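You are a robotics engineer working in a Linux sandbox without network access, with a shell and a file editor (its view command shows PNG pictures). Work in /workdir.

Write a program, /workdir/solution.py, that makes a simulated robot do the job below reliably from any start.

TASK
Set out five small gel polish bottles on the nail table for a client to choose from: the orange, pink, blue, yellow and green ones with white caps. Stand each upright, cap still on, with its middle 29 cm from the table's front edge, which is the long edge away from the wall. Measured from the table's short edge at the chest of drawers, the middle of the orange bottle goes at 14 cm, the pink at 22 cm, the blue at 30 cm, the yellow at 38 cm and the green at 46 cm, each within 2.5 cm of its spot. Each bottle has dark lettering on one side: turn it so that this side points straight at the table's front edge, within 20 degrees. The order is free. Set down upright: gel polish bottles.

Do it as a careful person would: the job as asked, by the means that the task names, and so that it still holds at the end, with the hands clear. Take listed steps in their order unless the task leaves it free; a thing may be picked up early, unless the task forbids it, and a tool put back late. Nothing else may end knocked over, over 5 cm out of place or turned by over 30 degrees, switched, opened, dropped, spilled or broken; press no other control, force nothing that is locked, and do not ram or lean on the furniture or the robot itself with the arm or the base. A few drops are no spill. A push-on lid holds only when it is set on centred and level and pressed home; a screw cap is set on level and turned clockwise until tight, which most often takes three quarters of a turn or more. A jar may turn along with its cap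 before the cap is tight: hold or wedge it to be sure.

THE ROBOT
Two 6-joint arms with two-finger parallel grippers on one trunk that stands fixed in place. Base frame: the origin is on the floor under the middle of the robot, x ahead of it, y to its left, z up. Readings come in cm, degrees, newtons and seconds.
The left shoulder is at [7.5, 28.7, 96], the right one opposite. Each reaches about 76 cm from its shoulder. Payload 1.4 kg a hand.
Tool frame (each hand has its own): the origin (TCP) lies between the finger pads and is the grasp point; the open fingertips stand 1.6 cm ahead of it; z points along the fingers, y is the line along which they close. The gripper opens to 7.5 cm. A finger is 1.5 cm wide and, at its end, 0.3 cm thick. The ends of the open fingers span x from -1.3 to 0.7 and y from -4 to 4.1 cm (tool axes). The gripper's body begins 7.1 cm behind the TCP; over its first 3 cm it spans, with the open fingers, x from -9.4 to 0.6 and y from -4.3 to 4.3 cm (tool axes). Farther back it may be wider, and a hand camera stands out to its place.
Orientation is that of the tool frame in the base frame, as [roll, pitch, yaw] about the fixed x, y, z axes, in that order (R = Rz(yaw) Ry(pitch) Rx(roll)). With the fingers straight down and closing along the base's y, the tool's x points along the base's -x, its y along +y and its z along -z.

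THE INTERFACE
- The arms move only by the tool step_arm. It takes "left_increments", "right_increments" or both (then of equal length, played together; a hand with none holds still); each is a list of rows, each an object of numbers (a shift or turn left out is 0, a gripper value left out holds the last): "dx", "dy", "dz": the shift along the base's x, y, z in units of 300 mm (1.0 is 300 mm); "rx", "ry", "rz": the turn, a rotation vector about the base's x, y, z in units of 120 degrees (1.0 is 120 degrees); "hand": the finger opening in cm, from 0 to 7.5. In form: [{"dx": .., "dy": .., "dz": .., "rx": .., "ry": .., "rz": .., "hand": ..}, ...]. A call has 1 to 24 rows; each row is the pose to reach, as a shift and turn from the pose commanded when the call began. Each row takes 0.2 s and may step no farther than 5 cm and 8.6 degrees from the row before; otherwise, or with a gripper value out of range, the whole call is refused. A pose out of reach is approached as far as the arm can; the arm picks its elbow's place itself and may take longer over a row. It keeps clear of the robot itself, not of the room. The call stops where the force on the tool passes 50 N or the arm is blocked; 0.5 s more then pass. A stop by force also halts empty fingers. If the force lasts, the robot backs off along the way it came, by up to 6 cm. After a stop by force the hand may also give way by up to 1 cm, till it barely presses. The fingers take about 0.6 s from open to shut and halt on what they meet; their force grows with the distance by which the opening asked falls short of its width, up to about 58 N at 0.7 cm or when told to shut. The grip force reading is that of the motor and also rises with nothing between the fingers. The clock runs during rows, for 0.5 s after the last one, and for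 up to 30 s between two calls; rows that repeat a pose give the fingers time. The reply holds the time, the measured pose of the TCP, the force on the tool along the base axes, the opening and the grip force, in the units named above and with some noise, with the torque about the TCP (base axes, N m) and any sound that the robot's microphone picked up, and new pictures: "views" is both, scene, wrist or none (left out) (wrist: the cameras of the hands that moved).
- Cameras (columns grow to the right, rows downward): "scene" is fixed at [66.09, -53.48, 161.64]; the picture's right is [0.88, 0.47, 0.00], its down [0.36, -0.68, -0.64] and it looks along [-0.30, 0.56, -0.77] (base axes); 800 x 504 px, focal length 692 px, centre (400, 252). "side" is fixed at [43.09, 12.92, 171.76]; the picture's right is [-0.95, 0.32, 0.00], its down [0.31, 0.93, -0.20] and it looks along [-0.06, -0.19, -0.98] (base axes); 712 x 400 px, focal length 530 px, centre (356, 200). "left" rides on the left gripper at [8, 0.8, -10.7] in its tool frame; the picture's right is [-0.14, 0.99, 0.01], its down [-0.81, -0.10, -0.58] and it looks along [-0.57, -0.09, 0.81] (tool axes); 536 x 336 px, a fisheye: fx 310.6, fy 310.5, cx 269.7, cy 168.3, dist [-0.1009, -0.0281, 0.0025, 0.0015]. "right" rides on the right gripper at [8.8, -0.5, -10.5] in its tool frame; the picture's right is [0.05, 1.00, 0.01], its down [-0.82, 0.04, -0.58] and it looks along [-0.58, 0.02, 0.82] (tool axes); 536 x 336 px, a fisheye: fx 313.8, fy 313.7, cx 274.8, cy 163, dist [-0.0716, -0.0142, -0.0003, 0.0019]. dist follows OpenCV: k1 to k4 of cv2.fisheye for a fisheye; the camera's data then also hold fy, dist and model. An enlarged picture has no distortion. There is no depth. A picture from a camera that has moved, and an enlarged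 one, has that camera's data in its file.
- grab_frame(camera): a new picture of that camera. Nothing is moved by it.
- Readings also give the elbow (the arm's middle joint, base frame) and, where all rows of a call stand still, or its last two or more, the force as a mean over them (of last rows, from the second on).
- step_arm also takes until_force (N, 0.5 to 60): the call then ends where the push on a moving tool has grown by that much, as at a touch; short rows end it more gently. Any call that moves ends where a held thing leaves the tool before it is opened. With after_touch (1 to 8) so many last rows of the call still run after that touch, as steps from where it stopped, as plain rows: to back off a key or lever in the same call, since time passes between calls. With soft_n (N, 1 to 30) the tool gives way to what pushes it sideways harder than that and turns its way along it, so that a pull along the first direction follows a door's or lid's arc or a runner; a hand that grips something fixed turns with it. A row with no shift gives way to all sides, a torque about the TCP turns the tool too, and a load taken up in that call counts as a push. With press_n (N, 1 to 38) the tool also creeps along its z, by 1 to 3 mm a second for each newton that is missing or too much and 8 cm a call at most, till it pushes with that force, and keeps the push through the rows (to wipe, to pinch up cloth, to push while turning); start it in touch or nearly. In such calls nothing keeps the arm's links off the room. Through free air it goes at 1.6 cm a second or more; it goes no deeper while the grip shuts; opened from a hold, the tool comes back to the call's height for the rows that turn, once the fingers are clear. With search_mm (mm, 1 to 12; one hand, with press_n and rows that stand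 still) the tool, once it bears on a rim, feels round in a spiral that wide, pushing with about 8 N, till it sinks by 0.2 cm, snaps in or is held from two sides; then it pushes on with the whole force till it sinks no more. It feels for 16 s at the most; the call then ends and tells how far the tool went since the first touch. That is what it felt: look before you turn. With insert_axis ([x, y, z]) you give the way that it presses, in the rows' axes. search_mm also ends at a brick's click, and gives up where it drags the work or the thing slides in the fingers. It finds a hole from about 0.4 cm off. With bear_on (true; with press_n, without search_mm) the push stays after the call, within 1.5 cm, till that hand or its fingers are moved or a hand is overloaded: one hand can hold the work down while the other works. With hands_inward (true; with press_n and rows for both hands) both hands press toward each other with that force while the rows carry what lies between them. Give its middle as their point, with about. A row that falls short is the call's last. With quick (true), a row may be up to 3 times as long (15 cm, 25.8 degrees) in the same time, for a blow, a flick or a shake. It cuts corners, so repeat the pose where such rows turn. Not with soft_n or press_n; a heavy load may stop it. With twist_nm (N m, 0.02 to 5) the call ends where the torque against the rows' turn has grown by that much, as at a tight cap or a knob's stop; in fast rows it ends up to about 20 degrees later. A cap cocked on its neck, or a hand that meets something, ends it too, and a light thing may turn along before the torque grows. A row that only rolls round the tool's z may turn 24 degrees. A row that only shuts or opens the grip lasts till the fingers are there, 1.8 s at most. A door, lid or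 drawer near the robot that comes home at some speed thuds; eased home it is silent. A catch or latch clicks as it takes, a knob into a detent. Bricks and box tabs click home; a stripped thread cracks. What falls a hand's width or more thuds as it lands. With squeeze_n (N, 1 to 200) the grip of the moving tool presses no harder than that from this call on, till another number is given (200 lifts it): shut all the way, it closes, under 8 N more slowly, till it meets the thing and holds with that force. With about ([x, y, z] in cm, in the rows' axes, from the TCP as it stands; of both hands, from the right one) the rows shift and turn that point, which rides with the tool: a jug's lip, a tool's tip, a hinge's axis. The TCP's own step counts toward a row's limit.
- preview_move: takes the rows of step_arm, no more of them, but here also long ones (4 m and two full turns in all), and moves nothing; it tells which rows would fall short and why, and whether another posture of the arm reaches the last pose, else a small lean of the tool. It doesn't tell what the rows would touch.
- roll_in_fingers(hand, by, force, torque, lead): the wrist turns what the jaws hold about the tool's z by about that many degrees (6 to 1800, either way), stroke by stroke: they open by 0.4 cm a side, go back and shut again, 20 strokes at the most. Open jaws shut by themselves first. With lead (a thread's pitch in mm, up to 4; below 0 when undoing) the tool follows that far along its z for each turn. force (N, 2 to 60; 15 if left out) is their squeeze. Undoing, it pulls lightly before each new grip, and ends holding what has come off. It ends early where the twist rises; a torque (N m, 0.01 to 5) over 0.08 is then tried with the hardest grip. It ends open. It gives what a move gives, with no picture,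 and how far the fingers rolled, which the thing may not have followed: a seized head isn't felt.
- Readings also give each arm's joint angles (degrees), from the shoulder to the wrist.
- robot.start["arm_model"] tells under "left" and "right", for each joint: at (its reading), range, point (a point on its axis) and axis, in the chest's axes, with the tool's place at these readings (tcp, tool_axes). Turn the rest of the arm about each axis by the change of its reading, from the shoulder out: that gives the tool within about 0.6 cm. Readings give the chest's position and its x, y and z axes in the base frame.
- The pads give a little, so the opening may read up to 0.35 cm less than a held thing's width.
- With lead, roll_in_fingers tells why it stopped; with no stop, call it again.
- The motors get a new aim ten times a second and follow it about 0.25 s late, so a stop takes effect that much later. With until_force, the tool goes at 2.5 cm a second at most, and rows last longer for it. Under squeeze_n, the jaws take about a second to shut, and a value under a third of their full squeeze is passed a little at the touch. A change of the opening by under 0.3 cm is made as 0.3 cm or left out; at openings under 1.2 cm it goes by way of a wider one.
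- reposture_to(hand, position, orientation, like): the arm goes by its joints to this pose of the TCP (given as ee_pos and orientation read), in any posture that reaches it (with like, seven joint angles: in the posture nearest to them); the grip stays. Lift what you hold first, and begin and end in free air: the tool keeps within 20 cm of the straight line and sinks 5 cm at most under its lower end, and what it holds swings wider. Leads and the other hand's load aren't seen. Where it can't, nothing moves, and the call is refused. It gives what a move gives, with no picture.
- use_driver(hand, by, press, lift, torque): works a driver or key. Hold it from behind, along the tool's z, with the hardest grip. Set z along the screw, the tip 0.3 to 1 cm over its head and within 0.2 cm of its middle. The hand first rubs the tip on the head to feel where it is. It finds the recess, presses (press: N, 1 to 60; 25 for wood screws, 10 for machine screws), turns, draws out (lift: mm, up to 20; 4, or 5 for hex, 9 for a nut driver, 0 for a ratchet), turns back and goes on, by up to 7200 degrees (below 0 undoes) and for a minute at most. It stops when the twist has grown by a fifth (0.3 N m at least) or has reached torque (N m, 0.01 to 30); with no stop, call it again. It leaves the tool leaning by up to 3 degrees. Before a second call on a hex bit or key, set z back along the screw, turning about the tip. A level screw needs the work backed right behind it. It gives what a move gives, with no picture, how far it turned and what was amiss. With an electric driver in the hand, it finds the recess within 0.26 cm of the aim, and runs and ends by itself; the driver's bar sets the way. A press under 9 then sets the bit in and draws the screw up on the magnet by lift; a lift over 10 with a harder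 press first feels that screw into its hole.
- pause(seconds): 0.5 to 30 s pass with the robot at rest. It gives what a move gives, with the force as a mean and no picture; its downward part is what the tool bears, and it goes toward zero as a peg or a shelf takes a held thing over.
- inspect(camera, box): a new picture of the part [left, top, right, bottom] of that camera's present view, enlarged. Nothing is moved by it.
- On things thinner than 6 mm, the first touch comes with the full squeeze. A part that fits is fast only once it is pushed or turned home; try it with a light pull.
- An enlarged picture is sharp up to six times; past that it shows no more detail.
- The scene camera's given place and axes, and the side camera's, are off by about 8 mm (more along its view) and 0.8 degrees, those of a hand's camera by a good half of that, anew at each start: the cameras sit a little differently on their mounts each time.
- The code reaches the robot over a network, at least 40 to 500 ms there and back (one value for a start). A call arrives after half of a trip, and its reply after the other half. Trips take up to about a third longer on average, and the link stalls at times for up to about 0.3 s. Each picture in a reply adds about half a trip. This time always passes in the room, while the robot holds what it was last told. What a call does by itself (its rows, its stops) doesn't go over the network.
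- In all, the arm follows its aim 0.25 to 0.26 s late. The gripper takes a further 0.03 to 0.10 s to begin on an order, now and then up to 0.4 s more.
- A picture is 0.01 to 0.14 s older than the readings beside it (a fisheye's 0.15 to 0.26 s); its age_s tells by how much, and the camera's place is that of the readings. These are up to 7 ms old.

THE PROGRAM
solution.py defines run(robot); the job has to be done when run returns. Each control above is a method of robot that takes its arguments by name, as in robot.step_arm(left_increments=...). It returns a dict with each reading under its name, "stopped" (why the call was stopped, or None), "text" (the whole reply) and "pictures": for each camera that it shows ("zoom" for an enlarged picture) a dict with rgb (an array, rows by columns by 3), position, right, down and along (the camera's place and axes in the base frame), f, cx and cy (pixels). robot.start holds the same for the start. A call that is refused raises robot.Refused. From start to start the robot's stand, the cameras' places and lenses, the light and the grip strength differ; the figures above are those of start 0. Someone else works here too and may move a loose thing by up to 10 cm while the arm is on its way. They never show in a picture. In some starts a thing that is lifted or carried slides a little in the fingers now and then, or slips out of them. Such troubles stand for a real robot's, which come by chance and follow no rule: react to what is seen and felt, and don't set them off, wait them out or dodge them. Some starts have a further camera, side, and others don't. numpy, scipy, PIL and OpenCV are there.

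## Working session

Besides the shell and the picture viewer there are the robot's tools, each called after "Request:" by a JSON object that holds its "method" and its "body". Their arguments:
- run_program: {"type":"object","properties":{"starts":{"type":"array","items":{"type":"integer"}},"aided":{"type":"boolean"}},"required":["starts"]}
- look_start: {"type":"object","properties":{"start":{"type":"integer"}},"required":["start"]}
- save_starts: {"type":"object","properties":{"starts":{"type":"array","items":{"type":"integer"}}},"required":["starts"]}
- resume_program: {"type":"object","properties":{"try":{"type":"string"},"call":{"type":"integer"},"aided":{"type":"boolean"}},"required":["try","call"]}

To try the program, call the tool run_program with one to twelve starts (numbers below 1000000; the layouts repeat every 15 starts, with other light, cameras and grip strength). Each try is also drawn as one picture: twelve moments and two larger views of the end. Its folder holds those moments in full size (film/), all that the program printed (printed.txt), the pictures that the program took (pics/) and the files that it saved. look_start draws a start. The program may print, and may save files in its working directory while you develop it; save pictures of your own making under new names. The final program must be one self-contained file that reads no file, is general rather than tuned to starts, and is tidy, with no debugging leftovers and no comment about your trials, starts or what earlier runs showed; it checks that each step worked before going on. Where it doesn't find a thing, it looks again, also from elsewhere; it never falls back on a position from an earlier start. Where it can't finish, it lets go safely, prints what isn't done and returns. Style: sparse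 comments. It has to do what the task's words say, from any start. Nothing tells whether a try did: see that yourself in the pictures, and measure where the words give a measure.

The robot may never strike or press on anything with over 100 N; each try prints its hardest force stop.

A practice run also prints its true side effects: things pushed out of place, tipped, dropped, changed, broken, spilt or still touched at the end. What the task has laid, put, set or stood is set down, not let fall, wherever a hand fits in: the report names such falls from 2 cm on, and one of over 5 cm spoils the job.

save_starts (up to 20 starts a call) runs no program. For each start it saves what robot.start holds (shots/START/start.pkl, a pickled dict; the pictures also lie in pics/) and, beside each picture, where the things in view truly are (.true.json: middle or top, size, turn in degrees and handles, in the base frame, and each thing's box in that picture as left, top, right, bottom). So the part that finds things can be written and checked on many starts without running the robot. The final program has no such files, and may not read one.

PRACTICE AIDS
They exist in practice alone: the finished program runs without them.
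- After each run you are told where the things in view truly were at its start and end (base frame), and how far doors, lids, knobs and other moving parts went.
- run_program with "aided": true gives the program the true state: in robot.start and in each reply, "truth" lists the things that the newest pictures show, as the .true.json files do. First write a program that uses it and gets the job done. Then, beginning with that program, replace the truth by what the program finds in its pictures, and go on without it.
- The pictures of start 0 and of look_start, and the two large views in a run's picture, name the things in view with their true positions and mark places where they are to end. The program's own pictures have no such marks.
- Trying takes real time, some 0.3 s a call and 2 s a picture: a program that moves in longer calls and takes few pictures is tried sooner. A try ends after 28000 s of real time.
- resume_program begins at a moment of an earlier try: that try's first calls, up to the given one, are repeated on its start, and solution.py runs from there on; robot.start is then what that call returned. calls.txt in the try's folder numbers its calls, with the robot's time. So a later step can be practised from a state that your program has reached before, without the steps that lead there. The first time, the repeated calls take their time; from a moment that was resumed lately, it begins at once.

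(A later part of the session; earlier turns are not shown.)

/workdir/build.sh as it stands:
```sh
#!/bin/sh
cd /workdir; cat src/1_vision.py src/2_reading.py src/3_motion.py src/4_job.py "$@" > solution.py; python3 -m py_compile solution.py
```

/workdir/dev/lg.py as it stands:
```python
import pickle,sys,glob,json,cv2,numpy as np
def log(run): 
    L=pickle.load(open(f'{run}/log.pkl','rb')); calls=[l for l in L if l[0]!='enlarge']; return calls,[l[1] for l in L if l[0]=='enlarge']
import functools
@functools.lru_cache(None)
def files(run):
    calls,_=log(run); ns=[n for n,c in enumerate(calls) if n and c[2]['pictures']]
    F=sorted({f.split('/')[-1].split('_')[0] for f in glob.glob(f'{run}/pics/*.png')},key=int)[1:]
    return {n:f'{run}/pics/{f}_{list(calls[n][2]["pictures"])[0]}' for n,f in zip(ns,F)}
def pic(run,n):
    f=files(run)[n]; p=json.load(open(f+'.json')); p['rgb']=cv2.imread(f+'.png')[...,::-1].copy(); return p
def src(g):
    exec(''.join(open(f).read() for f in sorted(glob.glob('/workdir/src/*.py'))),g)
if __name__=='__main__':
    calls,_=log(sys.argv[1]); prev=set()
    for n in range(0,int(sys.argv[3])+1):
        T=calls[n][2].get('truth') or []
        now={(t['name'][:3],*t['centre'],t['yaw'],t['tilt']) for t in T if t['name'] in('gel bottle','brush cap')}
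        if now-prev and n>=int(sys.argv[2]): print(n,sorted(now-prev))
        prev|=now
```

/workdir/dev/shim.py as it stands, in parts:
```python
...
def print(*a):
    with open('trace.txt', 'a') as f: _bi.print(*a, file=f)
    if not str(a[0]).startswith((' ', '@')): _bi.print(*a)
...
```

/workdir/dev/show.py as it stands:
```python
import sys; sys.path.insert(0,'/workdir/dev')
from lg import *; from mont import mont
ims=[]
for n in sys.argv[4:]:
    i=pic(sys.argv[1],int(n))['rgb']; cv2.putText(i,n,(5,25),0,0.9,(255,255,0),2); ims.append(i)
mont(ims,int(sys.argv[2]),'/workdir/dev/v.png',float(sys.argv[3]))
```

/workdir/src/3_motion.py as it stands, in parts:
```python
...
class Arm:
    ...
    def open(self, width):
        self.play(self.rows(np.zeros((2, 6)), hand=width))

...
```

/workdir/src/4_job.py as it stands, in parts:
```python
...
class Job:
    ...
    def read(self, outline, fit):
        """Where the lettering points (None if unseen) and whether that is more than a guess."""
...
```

Request:
{"method": "run_program", "body": {"starts": [2,3,8,9,10,11], "aided": true}}

```text
start 2: the program ran to its end; ended at 12 s after 15 calls; force stops 0; side effects: none; picture: runs/009_start2/film.png
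truly, at the start (base frame, cm): gel bottle middle [37.0, -13.1, 78.9], turned -34.0 degrees; nail table top [69.9, 44.9, 76.7], turned -94.0 degrees; gel bottle middle [35.6, -5.0, 78.9], turned -164.0 degrees; gel bottle middle [38.1, 2.9, 78.9], turned -149.0 degrees; gel bottle middle [36.6, 11.0, 78.9], turned -144.0 degrees; gel bottle middle [39.1, 18.9, 78.9], turned -44.0 degrees; brush cap middle [37.0, -13.1, 80.5], turned -34.0 degrees; brush cap middle [36.6, 11.0, 80.5], turned -144.0 degrees; brush cap middle [35.6, -5.0, 80.5], turned -164.0 degrees; brush cap middle [39.1, 18.9, 80.5], turned -44.0 degrees; brush cap middle [38.1, 2.9, 80.5], turned -149.0 degrees; brush cap middle [40.9, 29.8, 80.5], turned 86.0 degrees; gel bottle middle [40.9, 29.8, 78.9], turned 86.0 degrees; worn emery board middle [58.9, 22.4, 76.9], turned -6.0 degrees; thirty second key middle [64.5, 8.7, 85.4], slid to -0.0 (shut 0.0, open 0.2); sixty second key middle [64.3, 4.7, 85.4], slid to -0.0 (shut 0.0, open 0.2)
truly, at the end (base frame, cm): gel bottle middle [37.0, -13.1, 78.9], turned -34.0 degrees; nail table top [69.9, 44.9, 76.7], turned -94.0 degrees; gel bottle middle [35.6, -5.0, 78.9], turned -164.0 degrees; gel bottle middle [38.1, 2.9, 78.9], turned -149.0 degrees; gel bottle middle [36.6, 11.0, 78.9], turned -144.0 degrees; gel bottle middle [39.1, 18.9, 78.9], turned -44.0 degrees; brush cap middle [40.9, 29.8, 80.5], turned 86.0 degrees; brush cap middle [39.1, 18.9, 80.5], turned -44.0 degrees; brush cap middle [37.0, -13.1, 80.5], turned -34.0 degrees; brush cap middle [36.6, 11.0, 80.5], turned -144.0 degrees; gel bottle middle [40.9, 29.8, 78.9], turned 86.0 degrees; brush cap middle [35.6, -5.0, 80.5], turned -164.0 degrees; brush cap middle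 [38.1, 2.9, 80.5], turned -149.0 degrees; worn emery board middle [58.9, 22.4, 76.9], turned -6.0 degrees; wax picker pencil middle [59.6, 25.2, 77.0], turned -3.0 degrees; rhinestone wheel cover middle [60.7, 38.4, 77.8], turned to 141.5 degrees (shut 0.0, open 360.0)
truly, parts that move: thirty second key slides from 0 (shut) to 2 (open) mm: -0 at the start, -0 to -0 on the way, -0 at the end; sixty second key slides from 0 (shut) to 2 (open) mm: -0 at the start, -0 to -0 on the way, -0 at the end; ninety second key slides from 0 (shut) to 2 (open) mm: -0 at the start, -0 to -0 on the way, -0 at the end; rhinestone wheel cover turns from 0 (shut) to 360 (open) degrees: 141.5 at the start, 141.5 to 141.5 on the way, 141.5 at the end
Traceback (most recent call last):
  File "solution.py", line 1263, in run
    _before(_R); _run(_R)
                 ~~~~^^^^
  File "solution.py", line 1213, in run
    job.work()
    ~~~~~~~~^^
  File "solution.py", line 1186, in work
    choice = self.table and self.choose()
                            ~~~~~~~~~~~^^
  File "solution.py", line 1242, in g
    t = _time.process_time(); r = f(*a, **k); m = show(r, *a)
                                                  ~~~~^^^^^^^
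  File "solution.py", line 1248, in <lambda>
    _wrap(Job, 'choose', lambda r, j: r and (r[0], r[1].side, r[1].pick, r[1].place, r[1].lift, r[1].detour, round(r[1].cost, 1)))
                                                                                     ^^^^^^^^^
AttributeError: 'Move' object has no attribute 'lift'

start 3: the program ran to its end; ended at 13 s after 14 calls; force stops 0; side effects: none; picture: runs/009_start3/film.png
truly, at the start (base frame, cm): gel bottle middle [44.4, -8.3, 78.6], turned -27.0 degrees; nail table top [69.8, 53.3, 76.3], turned -87.0 degrees; gel bottle middle [42.0, -0.5, 78.6], turned -157.0 degrees; gel bottle middle [43.5, 7.6, 78.6], turned -142.0 degrees; gel bottle middle [41.0, 15.5, 78.6], turned -137.0 degrees; gel bottle middle [42.5, 23.6, 78.6], turned -37.0 degrees; brush cap middle [42.5, 23.6, 80.1], turned -37.0 degrees; brush cap middle [41.0, 15.5, 80.1], turned -137.0 degrees; brush cap middle [42.9, 34.7, 80.1], turned 93.0 degrees; brush cap middle [43.5, 7.6, 80.1], turned -142.0 degrees; gel bottle middle [42.9, 34.7, 78.6], turned 93.0 degrees; brush cap middle [42.0, -0.5, 80.1], turned -157.0 degrees; brush cap middle [44.4, -8.3, 80.1], turned -27.0 degrees; worn emery board middle [61.7, 29.6, 76.5], turned 1.0 degrees; wax picker pencil middle [62.0, 32.5, 76.7], turned 4.0 degrees; thirty second key middle [69.0, 16.7, 85.0], slid to -0.0 (shut 0.0, open 0.2)
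truly, at the end (base frame, cm): gel bottle middle [44.4, -8.3, 78.6], turned -27.0 degrees; nail table top [69.8, 53.3, 76.3], turned -87.0 degrees; gel bottle middle [42.0, -0.5, 78.6], turned -157.0 degrees; gel bottle middle [43.5, 7.6, 78.6], turned -142.0 degrees; gel bottle middle [41.0, 15.5, 78.6], turned -137.0 degrees; gel bottle middle [42.5, 23.6, 78.6], turned -37.0 degrees; brush cap middle [42.5, 23.6, 80.1], turned -37.0 degrees; brush cap middle [42.9, 34.7, 80.1], turned 93.0 degrees; brush cap middle [41.0, 15.5, 80.1], turned -137.0 degrees; gel bottle middle [42.9, 34.7, 78.6], turned 93.0 degrees; brush cap middle [43.5, 7.6, 80.1], turned -142.0 degrees; brush cap middle [44.4, -8.3, 80.1], turned -27.0 degrees; brush cap middle [42.0, -0.5, 80.1], turned -157.0 degrees; worn emery board middle [61.7, 29.6, 76.5], turned 1.0 degrees; wax picker pencil middle [62.0, 32.5, 76.7], turned 4.0 degrees
truly, parts that move: thirty second key slides from 0 (shut) to 2 (open) mm: -0 at the start, -0 to -0 on the way, -0 at the end
Traceback (most recent call last):
  File "solution.py", line 1263, in run
    _before(_R); _run(_R)
                 ~~~~^^^^
  File "solution.py", line 1213, in run
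    job.work()
    ~~~~~~~~^^
  File "solution.py", line 1186, in work
    choice = self.table and self.choose()
                            ~~~~~~~~~~~^^
  File "solution.py", line 1242, in g
    t = _time.process_time(); r = f(*a, **k); m = show(r, *a)
                                                  ~~~~^^^^^^^
  File "solution.py", line 1248, in <lambda>
    _wrap(Job, 'choose', lambda r, j: r and (r[0], r[1].side, r[1].pick, r[1].place, r[1].lift, r[1].detour, round(r[1].cost, 1)))
                                                                                     ^^^^^^^^^
AttributeError: 'Move' object has no attribute 'lift'

start 8: the program ran to its end; ended at 15 s after 17 calls; force stops 0; side effects: none; picture: runs/009_start8/film.png
truly, at the start (base frame, cm): gel bottle middle [36.7, -17.5, 78.4], turned -35.0 degrees; nail table top [70.8, 39.7, 76.2], turned -95.0 degrees; gel bottle middle [35.4, -9.4, 78.4], turned -165.0 degrees; gel bottle middle [38.1, -1.6, 78.4], turned -150.0 degrees; gel bottle middle [36.8, 6.6, 78.4], turned -145.0 degrees; gel bottle middle [39.5, 14.4, 78.4], turned -45.0 degrees; brush cap middle [36.8, 6.6, 80.0], turned -145.0 degrees; brush cap middle [36.7, -17.5, 80.0], turned -35.0 degrees; brush cap middle [35.4, -9.4, 80.0], turned -165.0 degrees; brush cap middle [38.1, -1.6, 80.0], turned -150.0 degrees; brush cap middle [39.5, 14.4, 80.0], turned -45.0 degrees; brush cap middle [41.5, 25.2, 80.0], turned 85.0 degrees; gel bottle middle [41.5, 25.2, 78.4], turned 85.0 degrees; ninety second key middle [63.9, -4.4, 84.9], slid to -0.0 (shut 0.0, open 0.2); thirty second key middle [64.6, 3.6, 84.9], slid to -0.0 (shut 0.0, open 0.2); sixty second key middle [64.3, -0.4, 84.9], slid to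 -0.0 (shut 0.0, open 0.2)
truly, at the end (base frame, cm): gel bottle middle [36.7, -17.5, 78.4], turned -35.0 degrees; nail table top [70.8, 39.7, 76.2], turned -95.0 degrees; gel bottle middle [35.4, -9.4, 78.4], turned -165.0 degrees; gel bottle middle [38.1, -1.6, 78.4], turned -150.0 degrees; gel bottle middle [36.8, 6.6, 78.4], turned -145.0 degrees; gel bottle middle [39.5, 14.4, 78.4], turned -45.0 degrees; brush cap middle [36.7, -17.5, 80.0], turned -35.0 degrees; brush cap middle [41.5, 25.2, 80.0], turned 85.0 degrees; brush cap middle [39.5, 14.4, 80.0], turned -45.0 degrees; brush cap middle [35.4, -9.4, 80.0], turned -165.0 degrees; gel bottle middle [41.5, 25.2, 78.4], turned 85.0 degrees; brush cap middle [36.8, 6.6, 80.0], turned -145.0 degrees; brush cap middle [38.1, -1.6, 80.0], turned -150.0 degrees; worn emery board middle [59.3, 17.4, 76.4], turned -7.0 degrees; wax picker pencil middle [60.1, 20.3, 76.6], turned -4.0 degrees; rhinestone wheel cover middle [61.5, 33.6, 77.3], turned to 193.6 degrees (shut 0.0, open 360.0)
truly, parts that move: ninety second key slides from 0 (shut) to 2 (open) mm: -0 at the start, -0 to -0 on the way, -0 at the end; thirty second key slides from 0 (shut) to 2 (open) mm: -0 at the start, -0 to -0 on the way, -0 at the end; sixty second key slides from 0 (shut) to 2 (open) mm: -0 at the start, -0 to -0 on the way, -0 at the end; rhinestone wheel cover turns from 0 (shut) to 360 (open) degrees: 193.6 at the start, 193.6 to 193.6 on the way, 193.6 at the end
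Traceback (most recent call last):
  File "solution.py", line 1263, in run
    _before(_R); _run(_R)
                 ~~~~^^^^
  File "solution.py", line 1213, in run
    job.work()
    ~~~~~~~~^^
  File "solution.py", line 1186, in work
    choice = self.table and self.choose()
                            ~~~~~~~~~~~^^
  File "solution.py", line 1242, in g
    t = _time.process_time(); r = f(*a, **k); m = show(r, *a)
                                                  ~~~~^^^^^^^
  File "solution.py", line 1248, in <lambda>
    _wrap(Job, 'choose', lambda r, j: r and (r[0], r[1].side, r[1].pick, r[1].place, r[1].lift, r[1].detour, round(r[1].cost, 1)))
                                                                                     ^^^^^^^^^
AttributeError: 'Move' object has no attribute 'lift'

start 9: the program ran to its end; ended at 13 s after 14 calls; force stops 0; side effects: none; picture: runs/009_start9/film.png
truly, at the start (base frame, cm): gel bottle middle [40.6, -11.8, 78.5], turned -24.0 degrees; nail table top [63.6, 50.7, 76.2], turned -84.0 degrees; gel bottle middle [37.8, -4.0, 78.5], turned -154.0 degrees; gel bottle middle [39.0, 4.1, 78.5], turned -139.0 degrees; gel bottle middle [36.3, 11.9, 78.5], turned -134.0 degrees; gel bottle middle [37.5, 20.1, 78.5], turned -34.0 degrees; brush cap middle [37.5, 20.1, 80.0], turned -34.0 degrees; brush cap middle [37.4, 31.1, 80.0], turned 96.0 degrees; brush cap middle [36.3, 11.9, 80.0], turned -134.0 degrees; brush cap middle [40.6, -11.8, 80.0], turned -24.0 degrees; brush cap middle [37.8, -4.0, 80.0], turned -154.0 degrees; gel bottle middle [37.4, 31.1, 78.5], turned 96.0 degrees; brush cap middle [39.0, 4.1, 80.0], turned -139.0 degrees; worn emery board middle [56.4, 26.7, 76.4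], turned 4.0 degrees; wax picker pencil middle [56.6, 29.7, 76.6], turned 7.0 degrees; thirty second key middle [64.2, 14.1, 84.9], slid to -0.0 (shut 0.0, open 0.2)
truly, at the end (base frame, cm): gel bottle middle [40.6, -11.8, 78.5], turned -24.0 degrees; nail table top [63.6, 50.7, 76.2], turned -84.0 degrees; gel bottle middle [37.8, -4.0, 78.5], turned -154.0 degrees; gel bottle middle [39.0, 4.1, 78.5], turned -139.0 degrees; gel bottle middle [36.3, 11.9, 78.5], turned -134.0 degrees; gel bottle middle [37.5, 20.1, 78.5], turned -34.0 degrees; brush cap middle [37.4, 31.1, 80.0], turned 96.0 degrees; brush cap middle [37.5, 20.1, 80.0], turned -34.0 degrees; gel bottle middle [37.4, 31.1, 78.5], turned 96.0 degrees; brush cap middle [36.3, 11.9, 80.0], turned -134.0 degrees; brush cap middle [40.6, -11.8, 80.0], turned -24.0 degrees; brush cap middle [37.8, -4.0, 80.0], turned -154.0 degrees; brush cap middle [39.0, 4.1, 80.0], turned -139.0 degrees; worn emery board middle [56.4, 26.7, 76.4], turned 4.0 degrees; wax picker pencil middle [56.6, 29.7, 76.6], turned 7.0 degrees; rhinestone wheel cover middle [55.7, 42.9, 77.3], turned to 26.9 degrees (shut 0.0, open 360.0)
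truly, parts that move: thirty second key slides from 0 (shut) to 2 (open) mm: -0 at the start, -0 to -0 on the way, -0 at the end; rhinestone wheel cover turns from 0 (shut) to 360 (open) degrees: 26.9 at the start, 26.9 to 26.9 on the way, 26.9 at the end
Traceback (most recent call last):
  File "solution.py", line 1263, in run
    _before(_R); _run(_R)
                 ~~~~^^^^
  File "solution.py", line 1213, in run
    job.work()
    ~~~~~~~~^^
  File "solution.py", line 1186, in work
    choice = self.table and self.choose()
                            ~~~~~~~~~~~^^
  File "solution.py", line 1242, in g
    t = _time.process_time(); r = f(*a, **k); m = show(r, *a)
                                                  ~~~~^^^^^^^
  File "solution.py", line 1248, in <lambda>
    _wrap(Job, 'choose', lambda r, j: r and (r[0], r[1].side, r[1].pick, r[1].place, r[1].lift, r[1].detour, round(r[1].cost, 1)))
                                                                                     ^^^^^^^^^
AttributeError: 'Move' object has no attribute 'lift'

start 10: the program ran to its end; ended at 11 s after 17 calls; force stops 0; side effects: none; picture: runs/009_start10/film.png
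truly, at the start (base frame, cm): gel bottle middle [43.7, -19.1, 78.1], turned -30.0 degrees; nail table top [72.3, 41.1, 75.9], turned -90.0 degrees; gel bottle middle [41.6, -11.1, 78.1], turned -160.0 degrees; gel bottle middle [43.6, -3.1, 78.1], turned -145.0 degrees; gel bottle middle [41.5, 4.9, 78.1], turned -140.0 degrees; gel bottle middle [43.4, 12.9, 78.1], turned -40.0 degrees; brush cap middle [43.4, 12.9, 79.7], turned -40.0 degrees; brush cap middle [41.5, 4.9, 79.7], turned -140.0 degrees; brush cap middle [44.4, 23.9, 79.7], turned 90.0 degrees; brush cap middle [43.6, -3.1, 79.7], turned -145.0 degrees; gel bottle middle [44.4, 23.9, 78.1], turned 90.0 degrees; brush cap middle [41.6, -11.1, 79.7], turned -160.0 degrees; brush cap middle [43.7, -19.1, 79.7], turned -30.0 degrees; worn emery board middle [62.9, 17.9, 76.1], turned -2.0 degrees; wax picker pencil middle [63.4, 20.8, 76.2], turned 1.0 degrees; thirty second key middle [69.5, 4.6, 84.6], slid to -0.0 (shut 0.0, open 0.2)
truly, at the end (base frame, cm): gel bottle middle [43.7, -19.1, 78.1], turned -30.0 degrees; nail table top [72.3, 41.1, 75.9], turned -90.0 degrees; gel bottle middle [41.6, -11.1, 78.1], turned -160.0 degrees; gel bottle middle [43.6, -3.1, 78.1], turned -145.0 degrees; gel bottle middle [41.5, 4.9, 78.1], turned -140.0 degrees; gel bottle middle [43.4, 12.9, 78.1], turned -40.0 degrees; brush cap middle [44.4, 23.9, 79.7], turned 90.0 degrees; brush cap middle [43.7, -19.1, 79.7], turned -30.0 degrees; brush cap middle [43.4, 12.9, 79.7], turned -40.0 degrees; gel bottle middle [44.4, 23.9, 78.1], turned 90.0 degrees; brush cap middle [41.6, -11.1, 79.7], turned -160.0 degrees; brush cap middle [41.5, 4.9, 79.7], turned -140.0 degrees; brush cap middle [43.6, -3.1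, 79.7], turned -145.0 degrees; rhinestone wheel cover middle [63.7, 34.1, 77.0], turned to 354.0 degrees (shut 0.0, open 360.0); rhinestone wheel middle [63.6, 34.1, 76.7], turned -90.0 degrees; worn emery board middle [62.9, 17.9, 76.1], turned -2.0 degrees
truly, parts that move: thirty second key slides from 0 (shut) to 2 (open) mm: -0 at the start, -0 to -0 on the way, -0 at the end; rhinestone wheel cover turns from 0 (shut) to 360 (open) degrees: 354 at the start, 354 to 354 on the way, 354 at the end
Traceback (most recent call last):
  File "solution.py", line 1263, in run
    _before(_R); _run(_R)
                 ~~~~^^^^
  File "solution.py", line 1213, in run
    job.work()
    ~~~~~~~~^^
  File "solution.py", line 1186, in work
    choice = self.table and self.choose()
                            ~~~~~~~~~~~^^
  File "solution.py", line 1242, in g
    t = _time.process_time(); r = f(*a, **k); m = show(r, *a)
                                                  ~~~~^^^^^^^
  File "solution.py", line 1248, in <lambda>
    _wrap(Job, 'choose', lambda r, j: r and (r[0], r[1].side, r[1].pick, r[1].place, r[1].lift, r[1].detour, round(r[1].cost, 1)))
                                                                                     ^^^^^^^^^
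AttributeError: 'Move' object has no attribute 'lift'

start 11: the program ran to its end; ended at 10 s after 14 calls; force stops 0; side effects: none; picture: runs/009_start11/film.png
truly, at the start (base frame, cm): gel bottle middle [41.3, -10.1, 78.6], turned -26.0 degrees; nail table top [65.8, 51.9, 76.3], turned -86.0 degrees; gel bottle middle [38.7, -2.2, 78.6], turned -156.0 degrees; gel bottle middle [40.1, 5.9, 78.6], turned -141.0 degrees; gel bottle middle [37.5, 13.7, 78.6], turned -136.0 degrees; gel bottle middle [38.9, 21.9, 78.6], turned -36.0 degrees; brush cap middle [37.5, 13.7, 80.1], turned -136.0 degrees; brush cap middle [38.9, 21.9, 80.1], turned -36.0 degrees; brush cap middle [40.1, 5.9, 80.1], turned -141.0 degrees; brush cap middle [39.1, 32.9, 80.1], turned 94.0 degrees; gel bottle middle [39.1, 32.9, 78.6], turned 94.0 degrees; brush cap middle [38.7, -2.2, 80.1], turned -156.0 degrees; brush cap middle [41.3, -10.1, 80.1], turned -26.0 degrees; worn emery board middle [58.0, 28.1, 76.5], turned 2.0 degrees; thirty second key middle [65.5, 15.3, 85.0], slid to -0.0 (shut 0.0, open 0.2); sixty second key middle [65.8, 11.3, 85.0], slid to -0.0 (shut 0.0, open 0.2)
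truly, at the end (base frame, cm): gel bottle middle [41.3, -10.1, 78.6], turned -26.0 degrees; nail table top [65.8, 51.9, 76.3], turned -86.0 degrees; gel bottle middle [38.7, -2.2, 78.6], turned -156.0 degrees; gel bottle middle [40.1, 5.9, 78.6], turned -141.0 degrees; gel bottle middle [37.5, 13.7, 78.6], turned -136.0 degrees; gel bottle middle [38.9, 21.9, 78.6], turned -36.0 degrees; brush cap middle [38.9, 21.9, 80.1], turned -36.0 degrees; brush cap middle [39.1, 32.9, 80.1], turned 94.0 degrees; brush cap middle [37.5, 13.7, 80.1], turned -136.0 degrees; gel bottle middle [39.1, 32.9, 78.6], turned 94.0 degrees; brush cap middle [41.3, -10.1, 80.1], turned -26.0 degrees; brush cap middle [40.1, 5.9, 80.1], turned -141.0 degrees; brush cap middle [38.7, -2.2, 80.1], turned -156.0 degrees; worn emery board middle [58.0, 28.1, 76.5], turned 2.0 degrees; wax picker pencil middle [58.3, 31.0, 76.7], turned 5.0 degrees; rhinestone wheel cover middle [57.6, 44.2, 77.4], turned to 152.6 degrees (shut 0.0, open 360.0)
truly, parts that move: thirty second key slides from 0 (shut) to 2 (open) mm: -0 at the start, -0 to -0 on the way, -0 at the end; sixty second key slides from 0 (shut) to 2 (open) mm: -0 at the start, -0 to -0 on the way, -0 at the end; rhinestone wheel cover turns from 0 (shut) to 360 (open) degrees: 152.6 at the start, 152.6 to 152.6 on the way, 152.6 at the end
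Traceback (most recent call last):
  File "solution.py", line 1263, in run
    _before(_R); _run(_R)
                 ~~~~^^^^
  File "solution.py", line 1213, in run
    job.work()
    ~~~~~~~~^^
  File "solution.py", line 1186, in work
    choice = self.table and self.choose()
                            ~~~~~~~~~~~^^
  File "solution.py", line 1242, in g
    t = _time.process_time(); r = f(*a, **k); m = show(r, *a)
                                                  ~~~~^^^^^^^
  File "solution.py", line 1248, in <lambda>
    _wrap(Job, 'choose', lambda r, j: r and (r[0], r[1].side, r[1].pick, r[1].place, r[1].lift, r[1].detour, round(r[1].cost, 1)))
                                                                                     ^^^^^^^^^
AttributeError: 'Move' object has no attribute 'lift'
```

```bash
cd /workdir && sed -i 's/ r\[1\].lift,//' dev/shim.py && ./build.sh dev/shim.py && (python3 -m pyflakes solution.py 2>&1 | head)
```

```text
python3.13: No module named pyflakes
```

Request:
{"method": "run_program", "body": {"starts": [2], "aided": true}}

```text
start 2: the program ran to its end; ended at 472 s after 355 calls; force stops 0; side effects: none; picture: runs/010_start2/film.png
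truly, at the start (base frame, cm): gel bottle middle [37.0, -13.1, 78.9], turned -34.0 degrees; nail table top [69.9, 44.9, 76.7], turned -94.0 degrees; gel bottle middle [35.6, -5.0, 78.9], turned -164.0 degrees; gel bottle middle [38.1, 2.9, 78.9], turned -149.0 degrees; gel bottle middle [36.6, 11.0, 78.9], turned -144.0 degrees; gel bottle middle [39.1, 18.9, 78.9], turned -44.0 degrees; brush cap middle [37.0, -13.1, 80.5], turned -34.0 degrees; brush cap middle [36.6, 11.0, 80.5], turned -144.0 degrees; brush cap middle [35.6, -5.0, 80.5], turned -164.0 degrees; brush cap middle [39.1, 18.9, 80.5], turned -44.0 degrees; brush cap middle [38.1, 2.9, 80.5], turned -149.0 degrees; brush cap middle [40.9, 29.8, 80.5], turned 86.0 degrees; gel bottle middle [40.9, 29.8, 78.9], turned 86.0 degrees; worn emery board middle [58.9, 22.4, 76.9], turned -6.0 degrees; thirty second key middle [64.5, 8.7, 85.4], slid to -0.0 (shut 0.0, open 0.2); sixty second key middle [64.3, 4.7, 85.4], slid to -0.0 (shut 0.0, open 0.2)
truly, at the end (base frame, cm): gel bottle middle [48.7, -14.2, 78.9], turned -103.0 degrees; nail table top [69.9, 44.9, 76.7], turned -94.0 degrees; gel bottle middle [49.9, -6.7, 78.9], turned -99.0 degrees; gel bottle middle [50.4, 1.5, 78.9], turned -87.0 degrees; gel bottle middle [51.8, 8.9, 78.9], turned -88.0 degrees; gel bottle middle [52.4, 17.1, 78.9], turned -85.0 degrees; brush cap middle [40.9, 29.8, 80.5], turned 86.0 degrees; gel bottle middle [40.9, 29.8, 78.9], turned 86.0 degrees; brush cap middle [48.7, -14.2, 80.5], turned -103.0 degrees; brush cap middle [52.4, 17.1, 80.5], turned -85.0 degrees; brush cap middle [51.8, 8.9, 80.5], turned -88.0 degrees; brush cap middle [49.9, -6.7, 80.5], turned -99.0 degrees; brush cap middle [50.4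, 1.5, 80.5], turned -87.0 degrees; worn emery board middle [58.9, 22.4, 76.9], turned -6.0 degrees; wax picker pencil middle [59.6, 25.2, 77.0], turned -3.0 degrees; rhinestone wheel cover middle [60.7, 38.4, 77.8], turned to 141.5 degrees (shut 0.0, open 360.0)
truly, parts that move: thirty second key slides from 0 (shut) to 2 (open) mm: -0 at the start, -0 to -0 on the way, -0 at the end; sixty second key slides from 0 (shut) to 2 (open) mm: -0 at the start, -0 to -0 on the way, -0 at the end; ninety second key slides from 0 (shut) to 2 (open) mm: -0 at the start, -0 to -0 on the way, -0 at the end; rhinestone wheel cover turns from 0 (shut) to 360 (open) degrees: 141.5 at the start, 141.5 to 141.5 on the way, 141.5 at the end; curing lamp drawer slides from 0 (shut) to 100 (open) mm: 0 at the start, 0 to 0 on the way, 0 at the end
Looking again: the green bottle is not in the fingers.
Looking again: the yellow bottle is not in the fingers.
The blue bottle slid in the fingers and is set down.
Looking again: the green bottle is not in the fingers.
Looking again: the green bottle is not in the fingers.
All five bottles stand on their spots with the lettering to the front.
```

```bash
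cd /workdir && python3 dev/ev.py runs/010_start2; grep -n -B14 -A12 "not in the fingers" runs/010_start2/trace.txt | cut -c1-150 | head -62; python3 dev/an.py v runs/010_start2
```

```text
010_start2 t 469.8 moves 12 k 1.000 ['size 1.017'] -0.3,0.7/-9 0.5,0.2/-5 0.4,0.4/7 1.4,-0.1/6 1.4,0.1/9
      Looking again: the green bottle is not in the fingers.
      Looking again: the yellow bottle is not in the fingers.
      The blue bottle slid in the fingers and is set down.
      Looking again: the green bottle is not in the fingers.
      Looking again: the green bottle is not in the fingers.
21-@14 survey: [ 18.42 -26.72  76.61] -4.0 size 1.018 orange[17.02 15.01] 59 pink[15.02 22.98] -69 blue[16.99 30.97] -55 yellow[15.01 38.94] -49 green
22-   #15 preview every row is in reach
23-@15 choose: green left [38.31 18.5  82.15 50.   25.  ] [50.06 17.15 82.15 -0.74 25.  ] [0. 0. 0.] 0.4 (0.4s)
24-   #16 13.7 l d [0. 0. 0.] [27.09, 26.89, 102.82] [179.7, 17.9, 155.0] F [2.3, -0.1, 1.0] 4.61 0.1 
25-   #17 17.3 l d [ 10.25  -9.54 -11.41] [37.11, 17.49, 91.44] [-179.2, 25.0, -130.2] F [-3.0, 2.4, -0.9] 4.61 0.1 
26-   #18 18.9 l d [ 0.23 -0.14 -4.03] [37.56, 17.24, 87.81] [-179.8, 24.8, -129.9] F [1.5, -0.3, 2.0] 4.61 0.0 
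27-@19 camera_shift: left 4.61 None (0.0s)
28-@21 enlarge: left green [38.96 18.66 78.33] off [ 0.34 -0.22 -0.08] misfit 0.033 True (0.0s)
29-@21 read_lettering: -135 43.295081967213115 rel -2 (0.0s)
30-   #22 22.5 l d [ 1.08  1.04 -5.74] [38.75, 18.08, 82.22] [-179.9, 25.1, -129.5] F [0.1, -0.9, 2.1] 4.61 0.1 
31-   #23 24.0 l d [-0.11  0.2  -0.15] [38.52, 18.29, 81.84] [179.6, 25.0, -130.2] F [-1.1, -0.8, 1.1] 4.61 0.1 
32-   #24 25.4 l d [ 0.12 -0.01  0.23] [38.64, 18.41, 81.77] [179.8, 25.1, -130.1] F [0.2, -0.6, 0.6] 4.61 0.1 
33-@25 enlarge: left green [39.11 18.77 78.31] off [ 0.14  0.11 -0.03] misfit 0.024 True (0.0s)
34-   #26 29.3 l d [0. 0. 0.] [38.66, 18.44, 81.79] [179.8, 25.1, -130.0] F [0.3, -1.7, 0.6] 2.43 16.4 
35:Looking again: the green bottle is not in the fingers.
36-   #27 30.7 l d [0. 0. 0.] [38.66, 18.43, 81.79] [179.8, 25.1, -130.0] F [0.7, -1.2, 0.6] 4.62 0.0 
37-   #28 32.9 l d [-0.96 -1.15  6.62] [37.34, 17.61, 87.73] [178.9, 24.6, -130.6] F [0.1, -0.2, -1.7] 4.62 0.0 
38-   #29 34.2 l d [-0.97 -1.15  3.68] [36.45, 16.35, 91.45] [179.8, 24.8, -130.4] F [0.9, -0.3, -1.9] 4.62 0.1 
39-   #30 37.8 l d [-9.45 10.65 11.16] [27.33, 26.79, 102.82] [-179.0, 18.1, 156.0] F [-0.2, -2.0, -2.3] 4.62 0.0 
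40-@35 enlarge: left green [38.82 19.01 78.23] off [ 0.22 -0.05 -0.12] misfit 0.027 True (0.0s)
41-@35 read_lettering: -144 43.295081967213115 rel 66 (0.0s)
42-@35 survey: [ 18.49 -26.74  76.55] -4.0 size 1.018 orange[17.03 15.03] 59 pink[15.04 23.01] -69 blue[17.01 31.02] -55 yellow[15.02 38.98] -49 green
43-   #36 preview every row is in reach
44-@36 choose: yellow left [ 35.89  11.47  82.09 -50.    25.  ] [49.59  9.13 82.09 -0.59 25.  ] [0. 0. 0.] 0.4 (0.4s)
45-   #37 44.2 l d [  7.59 -14.17 -11.47] [35.09, 12.87, 92.13] [179.4, 25.8, 130.0] F [0.1, 1.3, 1.2] 4.62 0.0 
46-   #38 45.8 l d [-0.17 -0.25 -4.78] [34.88, 12.51, 87.36] [-180.0, 25.0, 129.8] F [0.3, 0.7, 1.3] 4.62 0.0 
47-@39 camera_shift: left 4.62 None (0.0s)
48-@41 enlarge: left yellow [36.78 10.66 78.45] off [ 0.58 -0.43  0.1 ] misfit 0.028 True (0.0s)
49-@41 read_lettering: 124 56.74666666666667 rel -5 (0.0s)
50-   #42 49.6 l d [ 1.58 -1.47 -5.17] [36.35, 11.11, 82.1] [-179.7, 24.8, 129.5] F [0.2, 1.1, 1.7] 4.62 0.0 
51-@43 enlarge: left yellow [36.78 10.55 78.39] off [-0.   -0.1  -0.06] misfit 0.019 True (0.0s)
52-   #44 54.7 l d [0. 0. 0.] [36.26, 11.01, 81.85] [-179.6, 24.8, 129.7] F [1.9, -0.5, 0.7] 0.0 25.4 
53:Looking again: the yellow bottle is not in the fingers.
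54-   #45 56.3 l d [0. 0. 0.] [36.27, 11.03, 81.84] [-179.6, 24.8, 129.8] F [-0.2, 0.0, 0.9] 4.54 0.0 
55-   #46 58.5 l d [-0.96  1.16  6.51] [34.97, 12.2, 87.7] [-179.4, 23.9, 130.0] F [-0.8, 0.8, -2.5] 4.54 0.1 
56-   #47 59.9 l d [-0.96  1.15  3.65] [34.09, 13.31, 91.34] [180.0, 24.1, 129.9] F [0.2, 0.4, -2.9] 4.54 0.1 
57-   #48 62.0 l d [-7.09 13.69 11.21] [27.15, 26.85, 102.71] [180.0, 18.2, 154.5] F [-1.1, -0.4, -3.0] 4.54 0.1 
58-@53 enlarge: left yellow [37.58  9.39 78.44] off [0.06 0.03 0.08] misfit 0.027 True (0.0s)
59-@53 read_lettering: 130 55.0 rel -2 (0.0s)
60-@53 survey: [ 18.5  -26.73  76.57] -4.0 size 1.018 orange[17.03 15.02] 59 pink[15.03 23.  ] -69 blue[17.01 31.01] -55 yellow[16.44 37.33] -46 green
61-   #54 preview every row is in reach
62-@54 choose: orange right [ 36.29 -13.37  82.11  60.    25.  ] [ 47.91 -14.8   82.11   1.    25.  ] [0. 0. 0.] 0.5 (0.5s)
63-   #55 67.8 r d [0. 0. 0.] [27.01, -27.04, 102.87] [-179.6, 17.8, -155.1] F [2.7, 1.4, 1.4] 4.61 0.0 
64-   #56 70.1 r d [  8.53  12.37 -11.5 ] [35.43, -14.87, 91.23] [179.8, 24.9, -120.4] F [-4.0, -1.7, -1.2] 4.61 0.1 
65-   #57 71.5 r d [ 0.11  0.2  -3.86] [35.93, -14.67, 87.72] [-179.4, 25.5, -119.6] F [-2.4, 0.2, 1.0] 4.61 0.1 
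--
160-   #145 190.2 r d [-20.68 -18.34  10.89] [27.35, -27.15, 103.35] [-179.1, 18.4, -154.3] F [1.5, 1.2, 1.3] 4.62 0.1 
161-@150 enlarge: right pink [49.25 -4.84 78.43] off [-0.01  0.14  0.09] misfit 0.019 True (0.0s)
162-@150 read_lettering: 180 46.5 rel -42 (0.0s)
163-@150 survey: [ 18.47 -26.71  76.53] -4.0 size 1.018 orange[28.7  14.69] -10 pink[29.19 23.83] 4 blue[21.61 28.71] -46 yellow[16.44 37.33] -46 gree
164-   #151 preview every row is in reach
165-@151 choose: green left [38.2  18.76 82.07 40.   25.  ] [50.12 17.15 82.07 -0.05 25.  ] [0. 0. 0.] 0.3 (0.4s)
166-   #152 197.4 l d [  9.72  -9.06 -11.55] [36.69, 17.94, 91.81] [-179.9, 25.4, -140.6] F [-2.7, 2.2, -0.7] 4.56 0.0 
167-   #153 199.0 l d [ 0.36 -0.14 -4.48] [37.26, 17.65, 87.63] [-179.8, 25.3, -140.0] F [-0.4, -0.2, 1.7] 4.56 0.0 
168-@154 camera_shift: left 4.56 None (0.0s)
169-@156 enlarge: left green [38.89 18.89 78.33] off [ 0.3  -0.19 -0.  ] misfit 0.031 True (0.0s)
170-@156 read_lettering: -146 43.646341463414636 rel -4 (0.0s)
171-   #157 202.6 l d [ 1.24  0.92 -5.56] [38.55, 18.56, 82.14] [-179.8, 25.5, -139.5] F [-1.0, -0.3, 1.5] 4.56 0.0 
172-@158 enlarge: left green [38.98 18.95 78.29] off [ 0.09  0.06 -0.04] misfit 0.026 True (0.0s)
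173-   #159 207.5 l d [0. 0. 0.] [38.46, 18.6, 81.86] [-180.0, 25.1, -139.7] F [0.0, -0.2, 0.9] 0.0 43.7 
174:Looking again: the green bottle is not in the fingers.
175-   #160 209.1 l d [0. 0. 0.] [38.51, 18.58, 81.87] [-179.9, 25.1, -139.6] F [0.4, -1.2, 0.9] 4.66 0.2 
0_start2 26 l h 0.0 | w 2.43 | tilt 0 jump [ 0.   -0.01  0.  ]
0_start2 44 l h 0.0 | w 0.0 | tilt 0 jump [ 0.01  0.02 -0.01]
0_start2 64 r h 0.0 0.1 1.4 1.7 1.3 1.4 1.3 0.9 0.5 0.2 0.0 0.0 0.0 | w 1.62 | tilt 3 jump [0.04 0.03 0.07]
0_start2 98 l h 0.0 0.2 1.4 0.0 0.0 0.0 | w 1.42 1.36 | tilt 1 jump [ 0.06 -0.09  0.08]
0_start2 124 r h 0.0 0.0 1.0 2.0 1.3 1.2 1.1 1.1 1.1 0.7 0.3 0.1 0.0 0.0 0.0 | w 1.63 | tilt 3 jump [-0.16 -0.09 -0.17]
0_start2 159 l h 0.0 | w 0.0 | tilt 0 jump [ 0.05 -0.02  0.01]
0_start2 177 l h 0.0 0.0 1.2 2.1 1.2 1.4 1.1 0.7 0.4 0.1 0.0 0.0 0.0 | w 1.65 | tilt 2 jump [-0.14  0.09 -0.3 ]
0_start2 213 r h 0.0 0.7 1.2 1.3 1.3 1.1 0.6 0.5 0.4 0.3 0.1 0.0 0.0 0.0 | w 1.63 1.62 | tilt 3 jump [-0.14 -0.11 -0.5 ]
0_start2 250 r h 0.0 0.4 1.2 2.5 1.4 1.2 1.1 0.8 0.7 0.0 0.0 0.0 | w 1.63 | tilt 3 jump [-0.09 -0.08 -0.17]
0_start2 280 l h 0.0 | w 2.43 | tilt 0 jump [-0.01 -0.04  0.  ]
0_start2 302 r h 0.0 0.4 1.2 1.6 2.4 1.8 0.9 0.5 0.1 0.0 0.0 0.0 | w 1.62 | tilt 3 jump [-0.15 -0.11 -0.19]
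0_start2 333 l h 0.0 0.2 1.1 2.0 1.3 1.3 1.3 1.0 0.6 0.0 0.0 0.0 | w 1.5 | tilt 1 jump [ 0.01 -0.04  0.04]
12 pick(fwd,left,up) place(..) change(xyz) release
median [ 0.78  0.05 -3.21  0.93 -0.05 -3.23  0.    0.    0.    0.    0.   -0.05]
std [0.86 0.48 0.28 0.84 0.35 0.74 0.32 0.54 0.7  0.06 0.1  0.05]
```

```bash
cd /workdir; grep camera_shift runs/010_start2/trace.txt; python3 dev/show.py runs/010_start2 3 1 $(grep camera_shift runs/010_start2/trace.txt | sed 's/@\([0-9]*\) .*/\1/' | grep -v '^0' | head -6)
```

```text
@0 camera_shift: left 7.5 [-0.49  0.2   0.38] (0.0s)
@0 camera_shift: right 7.5 [-0.11 -0.2   0.02] (0.0s)
@19 camera_shift: left 4.61 None (0.0s)
@39 camera_shift: left 4.62 None (0.0s)
@58 camera_shift: right 4.61 [-0.09 -0.31  0.01] (0.0s)
@91 camera_shift: left 4.54 [-0.55  0.27  0.46] (0.0s)
@119 camera_shift: right 4.61 [-0.14 -0.21  0.02] (0.0s)
@154 camera_shift: left 4.56 None (0.0s)
@172 camera_shift: left 4.66 [-0.48  0.23  0.35] (0.0s)
```

View /workdir/dev/v.png

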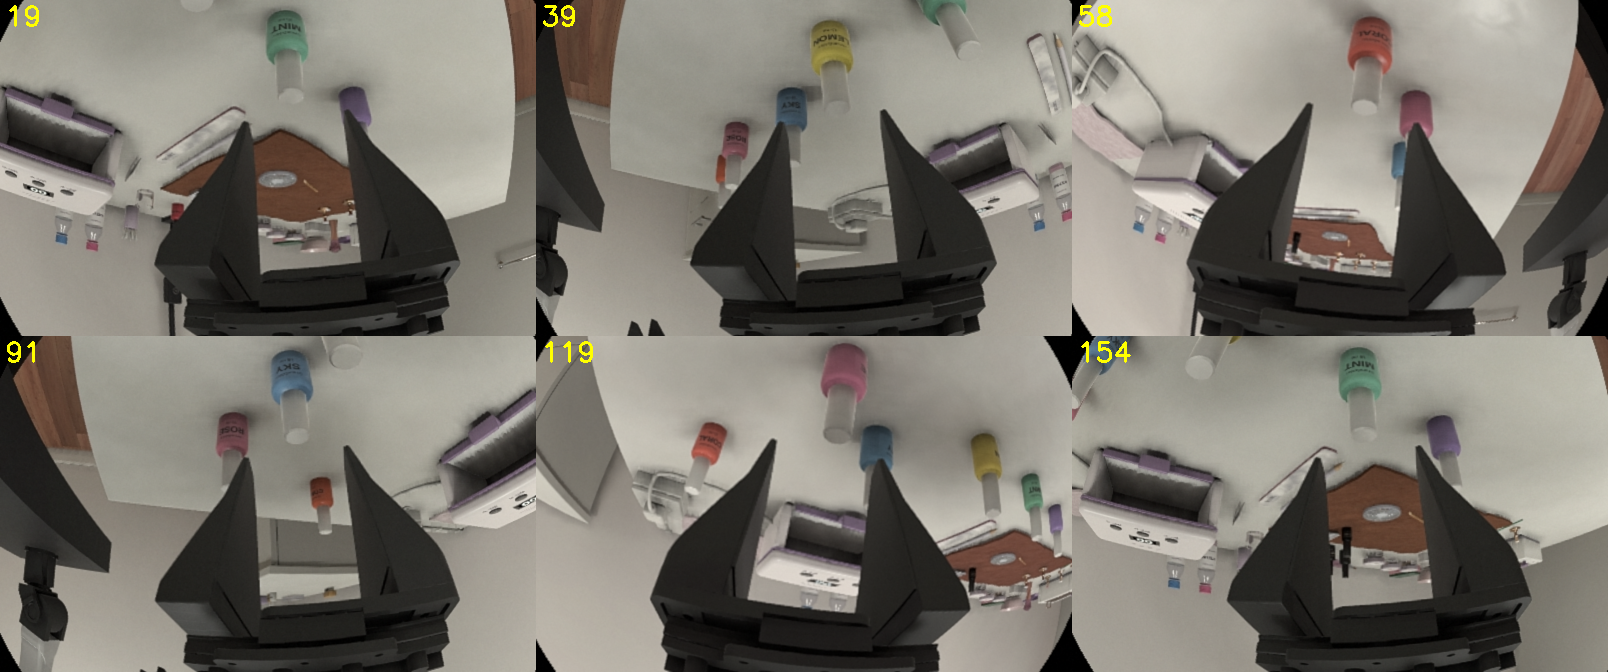

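```bash
cd /workdir; cat > dev/grips.py <<'E'
import re,sys,numpy as np
out=[]
for run in sys.argv[1:]:
    L=open(run+'/trace.txt').read().split('\n'); w={'l':7,'r':7}; size=float(re.findall(r'size (\S+)','\n'.join(L))[-1])
    for i,l in enumerate(L):
        if 'enlarge' in l and '[' in l: mid=np.array(re.findall(r'\[([^\]]*)\]',l)[0].split(),float)
        m=re.match(r'\s+#(\d+) \S+ (\w) d .*\] (\S+) (\S+) ?$',l)
        if m:
            nw=float(m[3]); B=re.findall(r'\[([^\]]*)\]',l); p=np.array(B[1].split(','),float); o=np.array(B[2].split(','),float)
            if w[m[2]]>3.5 and nw<3.5:
                a=np.radians(o[2]+180); d=mid-p; h=np.array([np.cos(a),np.sin(a),0]); s=np.array([-np.sin(a),np.cos(a),0])
                after=np.array(re.findall(r'\[([^\]]*)\]',L[i+1])[0].split(),float)-mid if 'enlarge' in L[i+1] and '[' in L[i+1] else np.full(3,np.nan)
                out.append((round(-d[2],2),'ahead %.2f left %.2f tilt %.0f w %.2f pushed %.2f'%(d@h,d@s,o[1],nw/size,after@h),m[2],run[-10:],m[1]))
            w[m[2]]=nw
for o in sorted(out): print('down',*o)
E
python3 dev/grips.py runs/010_start2; echo "old calibration (add 0.17 to down, subtract 0.36 from ahead)"; python3 dev/grips.py runs/008_start2; python3 dev/grips.py runs/007_* | head -8
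```

```text
down 3.46 ahead 0.69 left 0.11 tilt 25 w 0.00 pushed nan l 010_start2 44
down 3.48 ahead 0.54 left -0.13 tilt 25 w 2.39 pushed nan l 010_start2 26
down 3.52 ahead 0.48 left -0.04 tilt 25 w 2.39 pushed nan l 010_start2 280
down 3.57 ahead 0.62 left -0.07 tilt 25 w 0.00 pushed nan l 010_start2 159
down 3.61 ahead 0.52 left -0.16 tilt 25 w 1.47 pushed 1.48 l 010_start2 333
down 3.66 ahead 0.56 left -0.00 tilt 25 w 1.62 pushed 0.63 l 010_start2 177
down 3.67 ahead 0.41 left 0.06 tilt 25 w 1.40 pushed 2.08 l 010_start2 98
down 3.73 ahead 0.15 left -0.46 tilt 26 w 1.60 pushed 0.94 r 010_start2 124
down 3.74 ahead 0.32 left -0.06 tilt 25 w 1.60 pushed 0.16 r 010_start2 213
down 3.76 ahead 0.22 left -0.04 tilt 25 w 1.59 pushed -0.14 r 010_start2 64
down 3.84 ahead 0.27 left -0.06 tilt 26 w 1.60 pushed 0.06 r 010_start2 250
down 3.9 ahead 0.46 left 0.03 tilt 25 w 1.59 pushed 0.28 r 010_start2 302
old calibration (add 0.17 to down, subtract 0.36 from ahead)
down 3.65 ahead 1.54 left -0.02 tilt 25 w 1.59 pushed 0.37 l 008_start2 58
down 3.7 ahead 0.39 left -0.04 tilt 25 w 1.60 pushed -0.17 l 008_start2 29
down 3.83 ahead 0.83 left -0.07 tilt 25 w 1.60 pushed -0.03 l 008_start2 42
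down 3.85 ahead 0.65 left 0.00 tilt 25 w 1.60 pushed -0.01 l 008_start2 36
down 3.89 ahead 1.24 left -0.07 tilt 25 w 1.60 pushed 0.10 l 008_start2 49
down 4.04 ahead 1.79 left 0.14 tilt 25 w 1.40 pushed 0.53 l 008_start2 67
down 3.5 ahead 0.21 left -0.09 tilt 40 w 1.60 pushed -0.10 r 007_start1 158
down 3.51 ahead 0.29 left -0.05 tilt 35 w 1.59 pushed -0.12 r 007_start7 159
down 3.52 ahead 0.15 left -0.18 tilt 30 w 1.63 pushed -0.03 r 007_start6 156
down 3.57 ahead -0.02 left -0.08 tilt 30 w 1.61 pushed 0.08 r 007_start6 229
down 3.6 ahead 0.06 left -0.05 tilt 25 w 1.61 pushed 0.02 r 007_start5 163
down 3.61 ahead 0.16 left 0.04 tilt 25 w 1.59 pushed -0.04 r 007_start7 125
down 3.62 ahead 0.01 left -0.30 tilt 25 w 1.60 pushed 0.02 r 007_start2 158
down 3.62 ahead 0.32 left -0.36 tilt 25 w 1.59 pushed 0.03 l 007_start4 59
```

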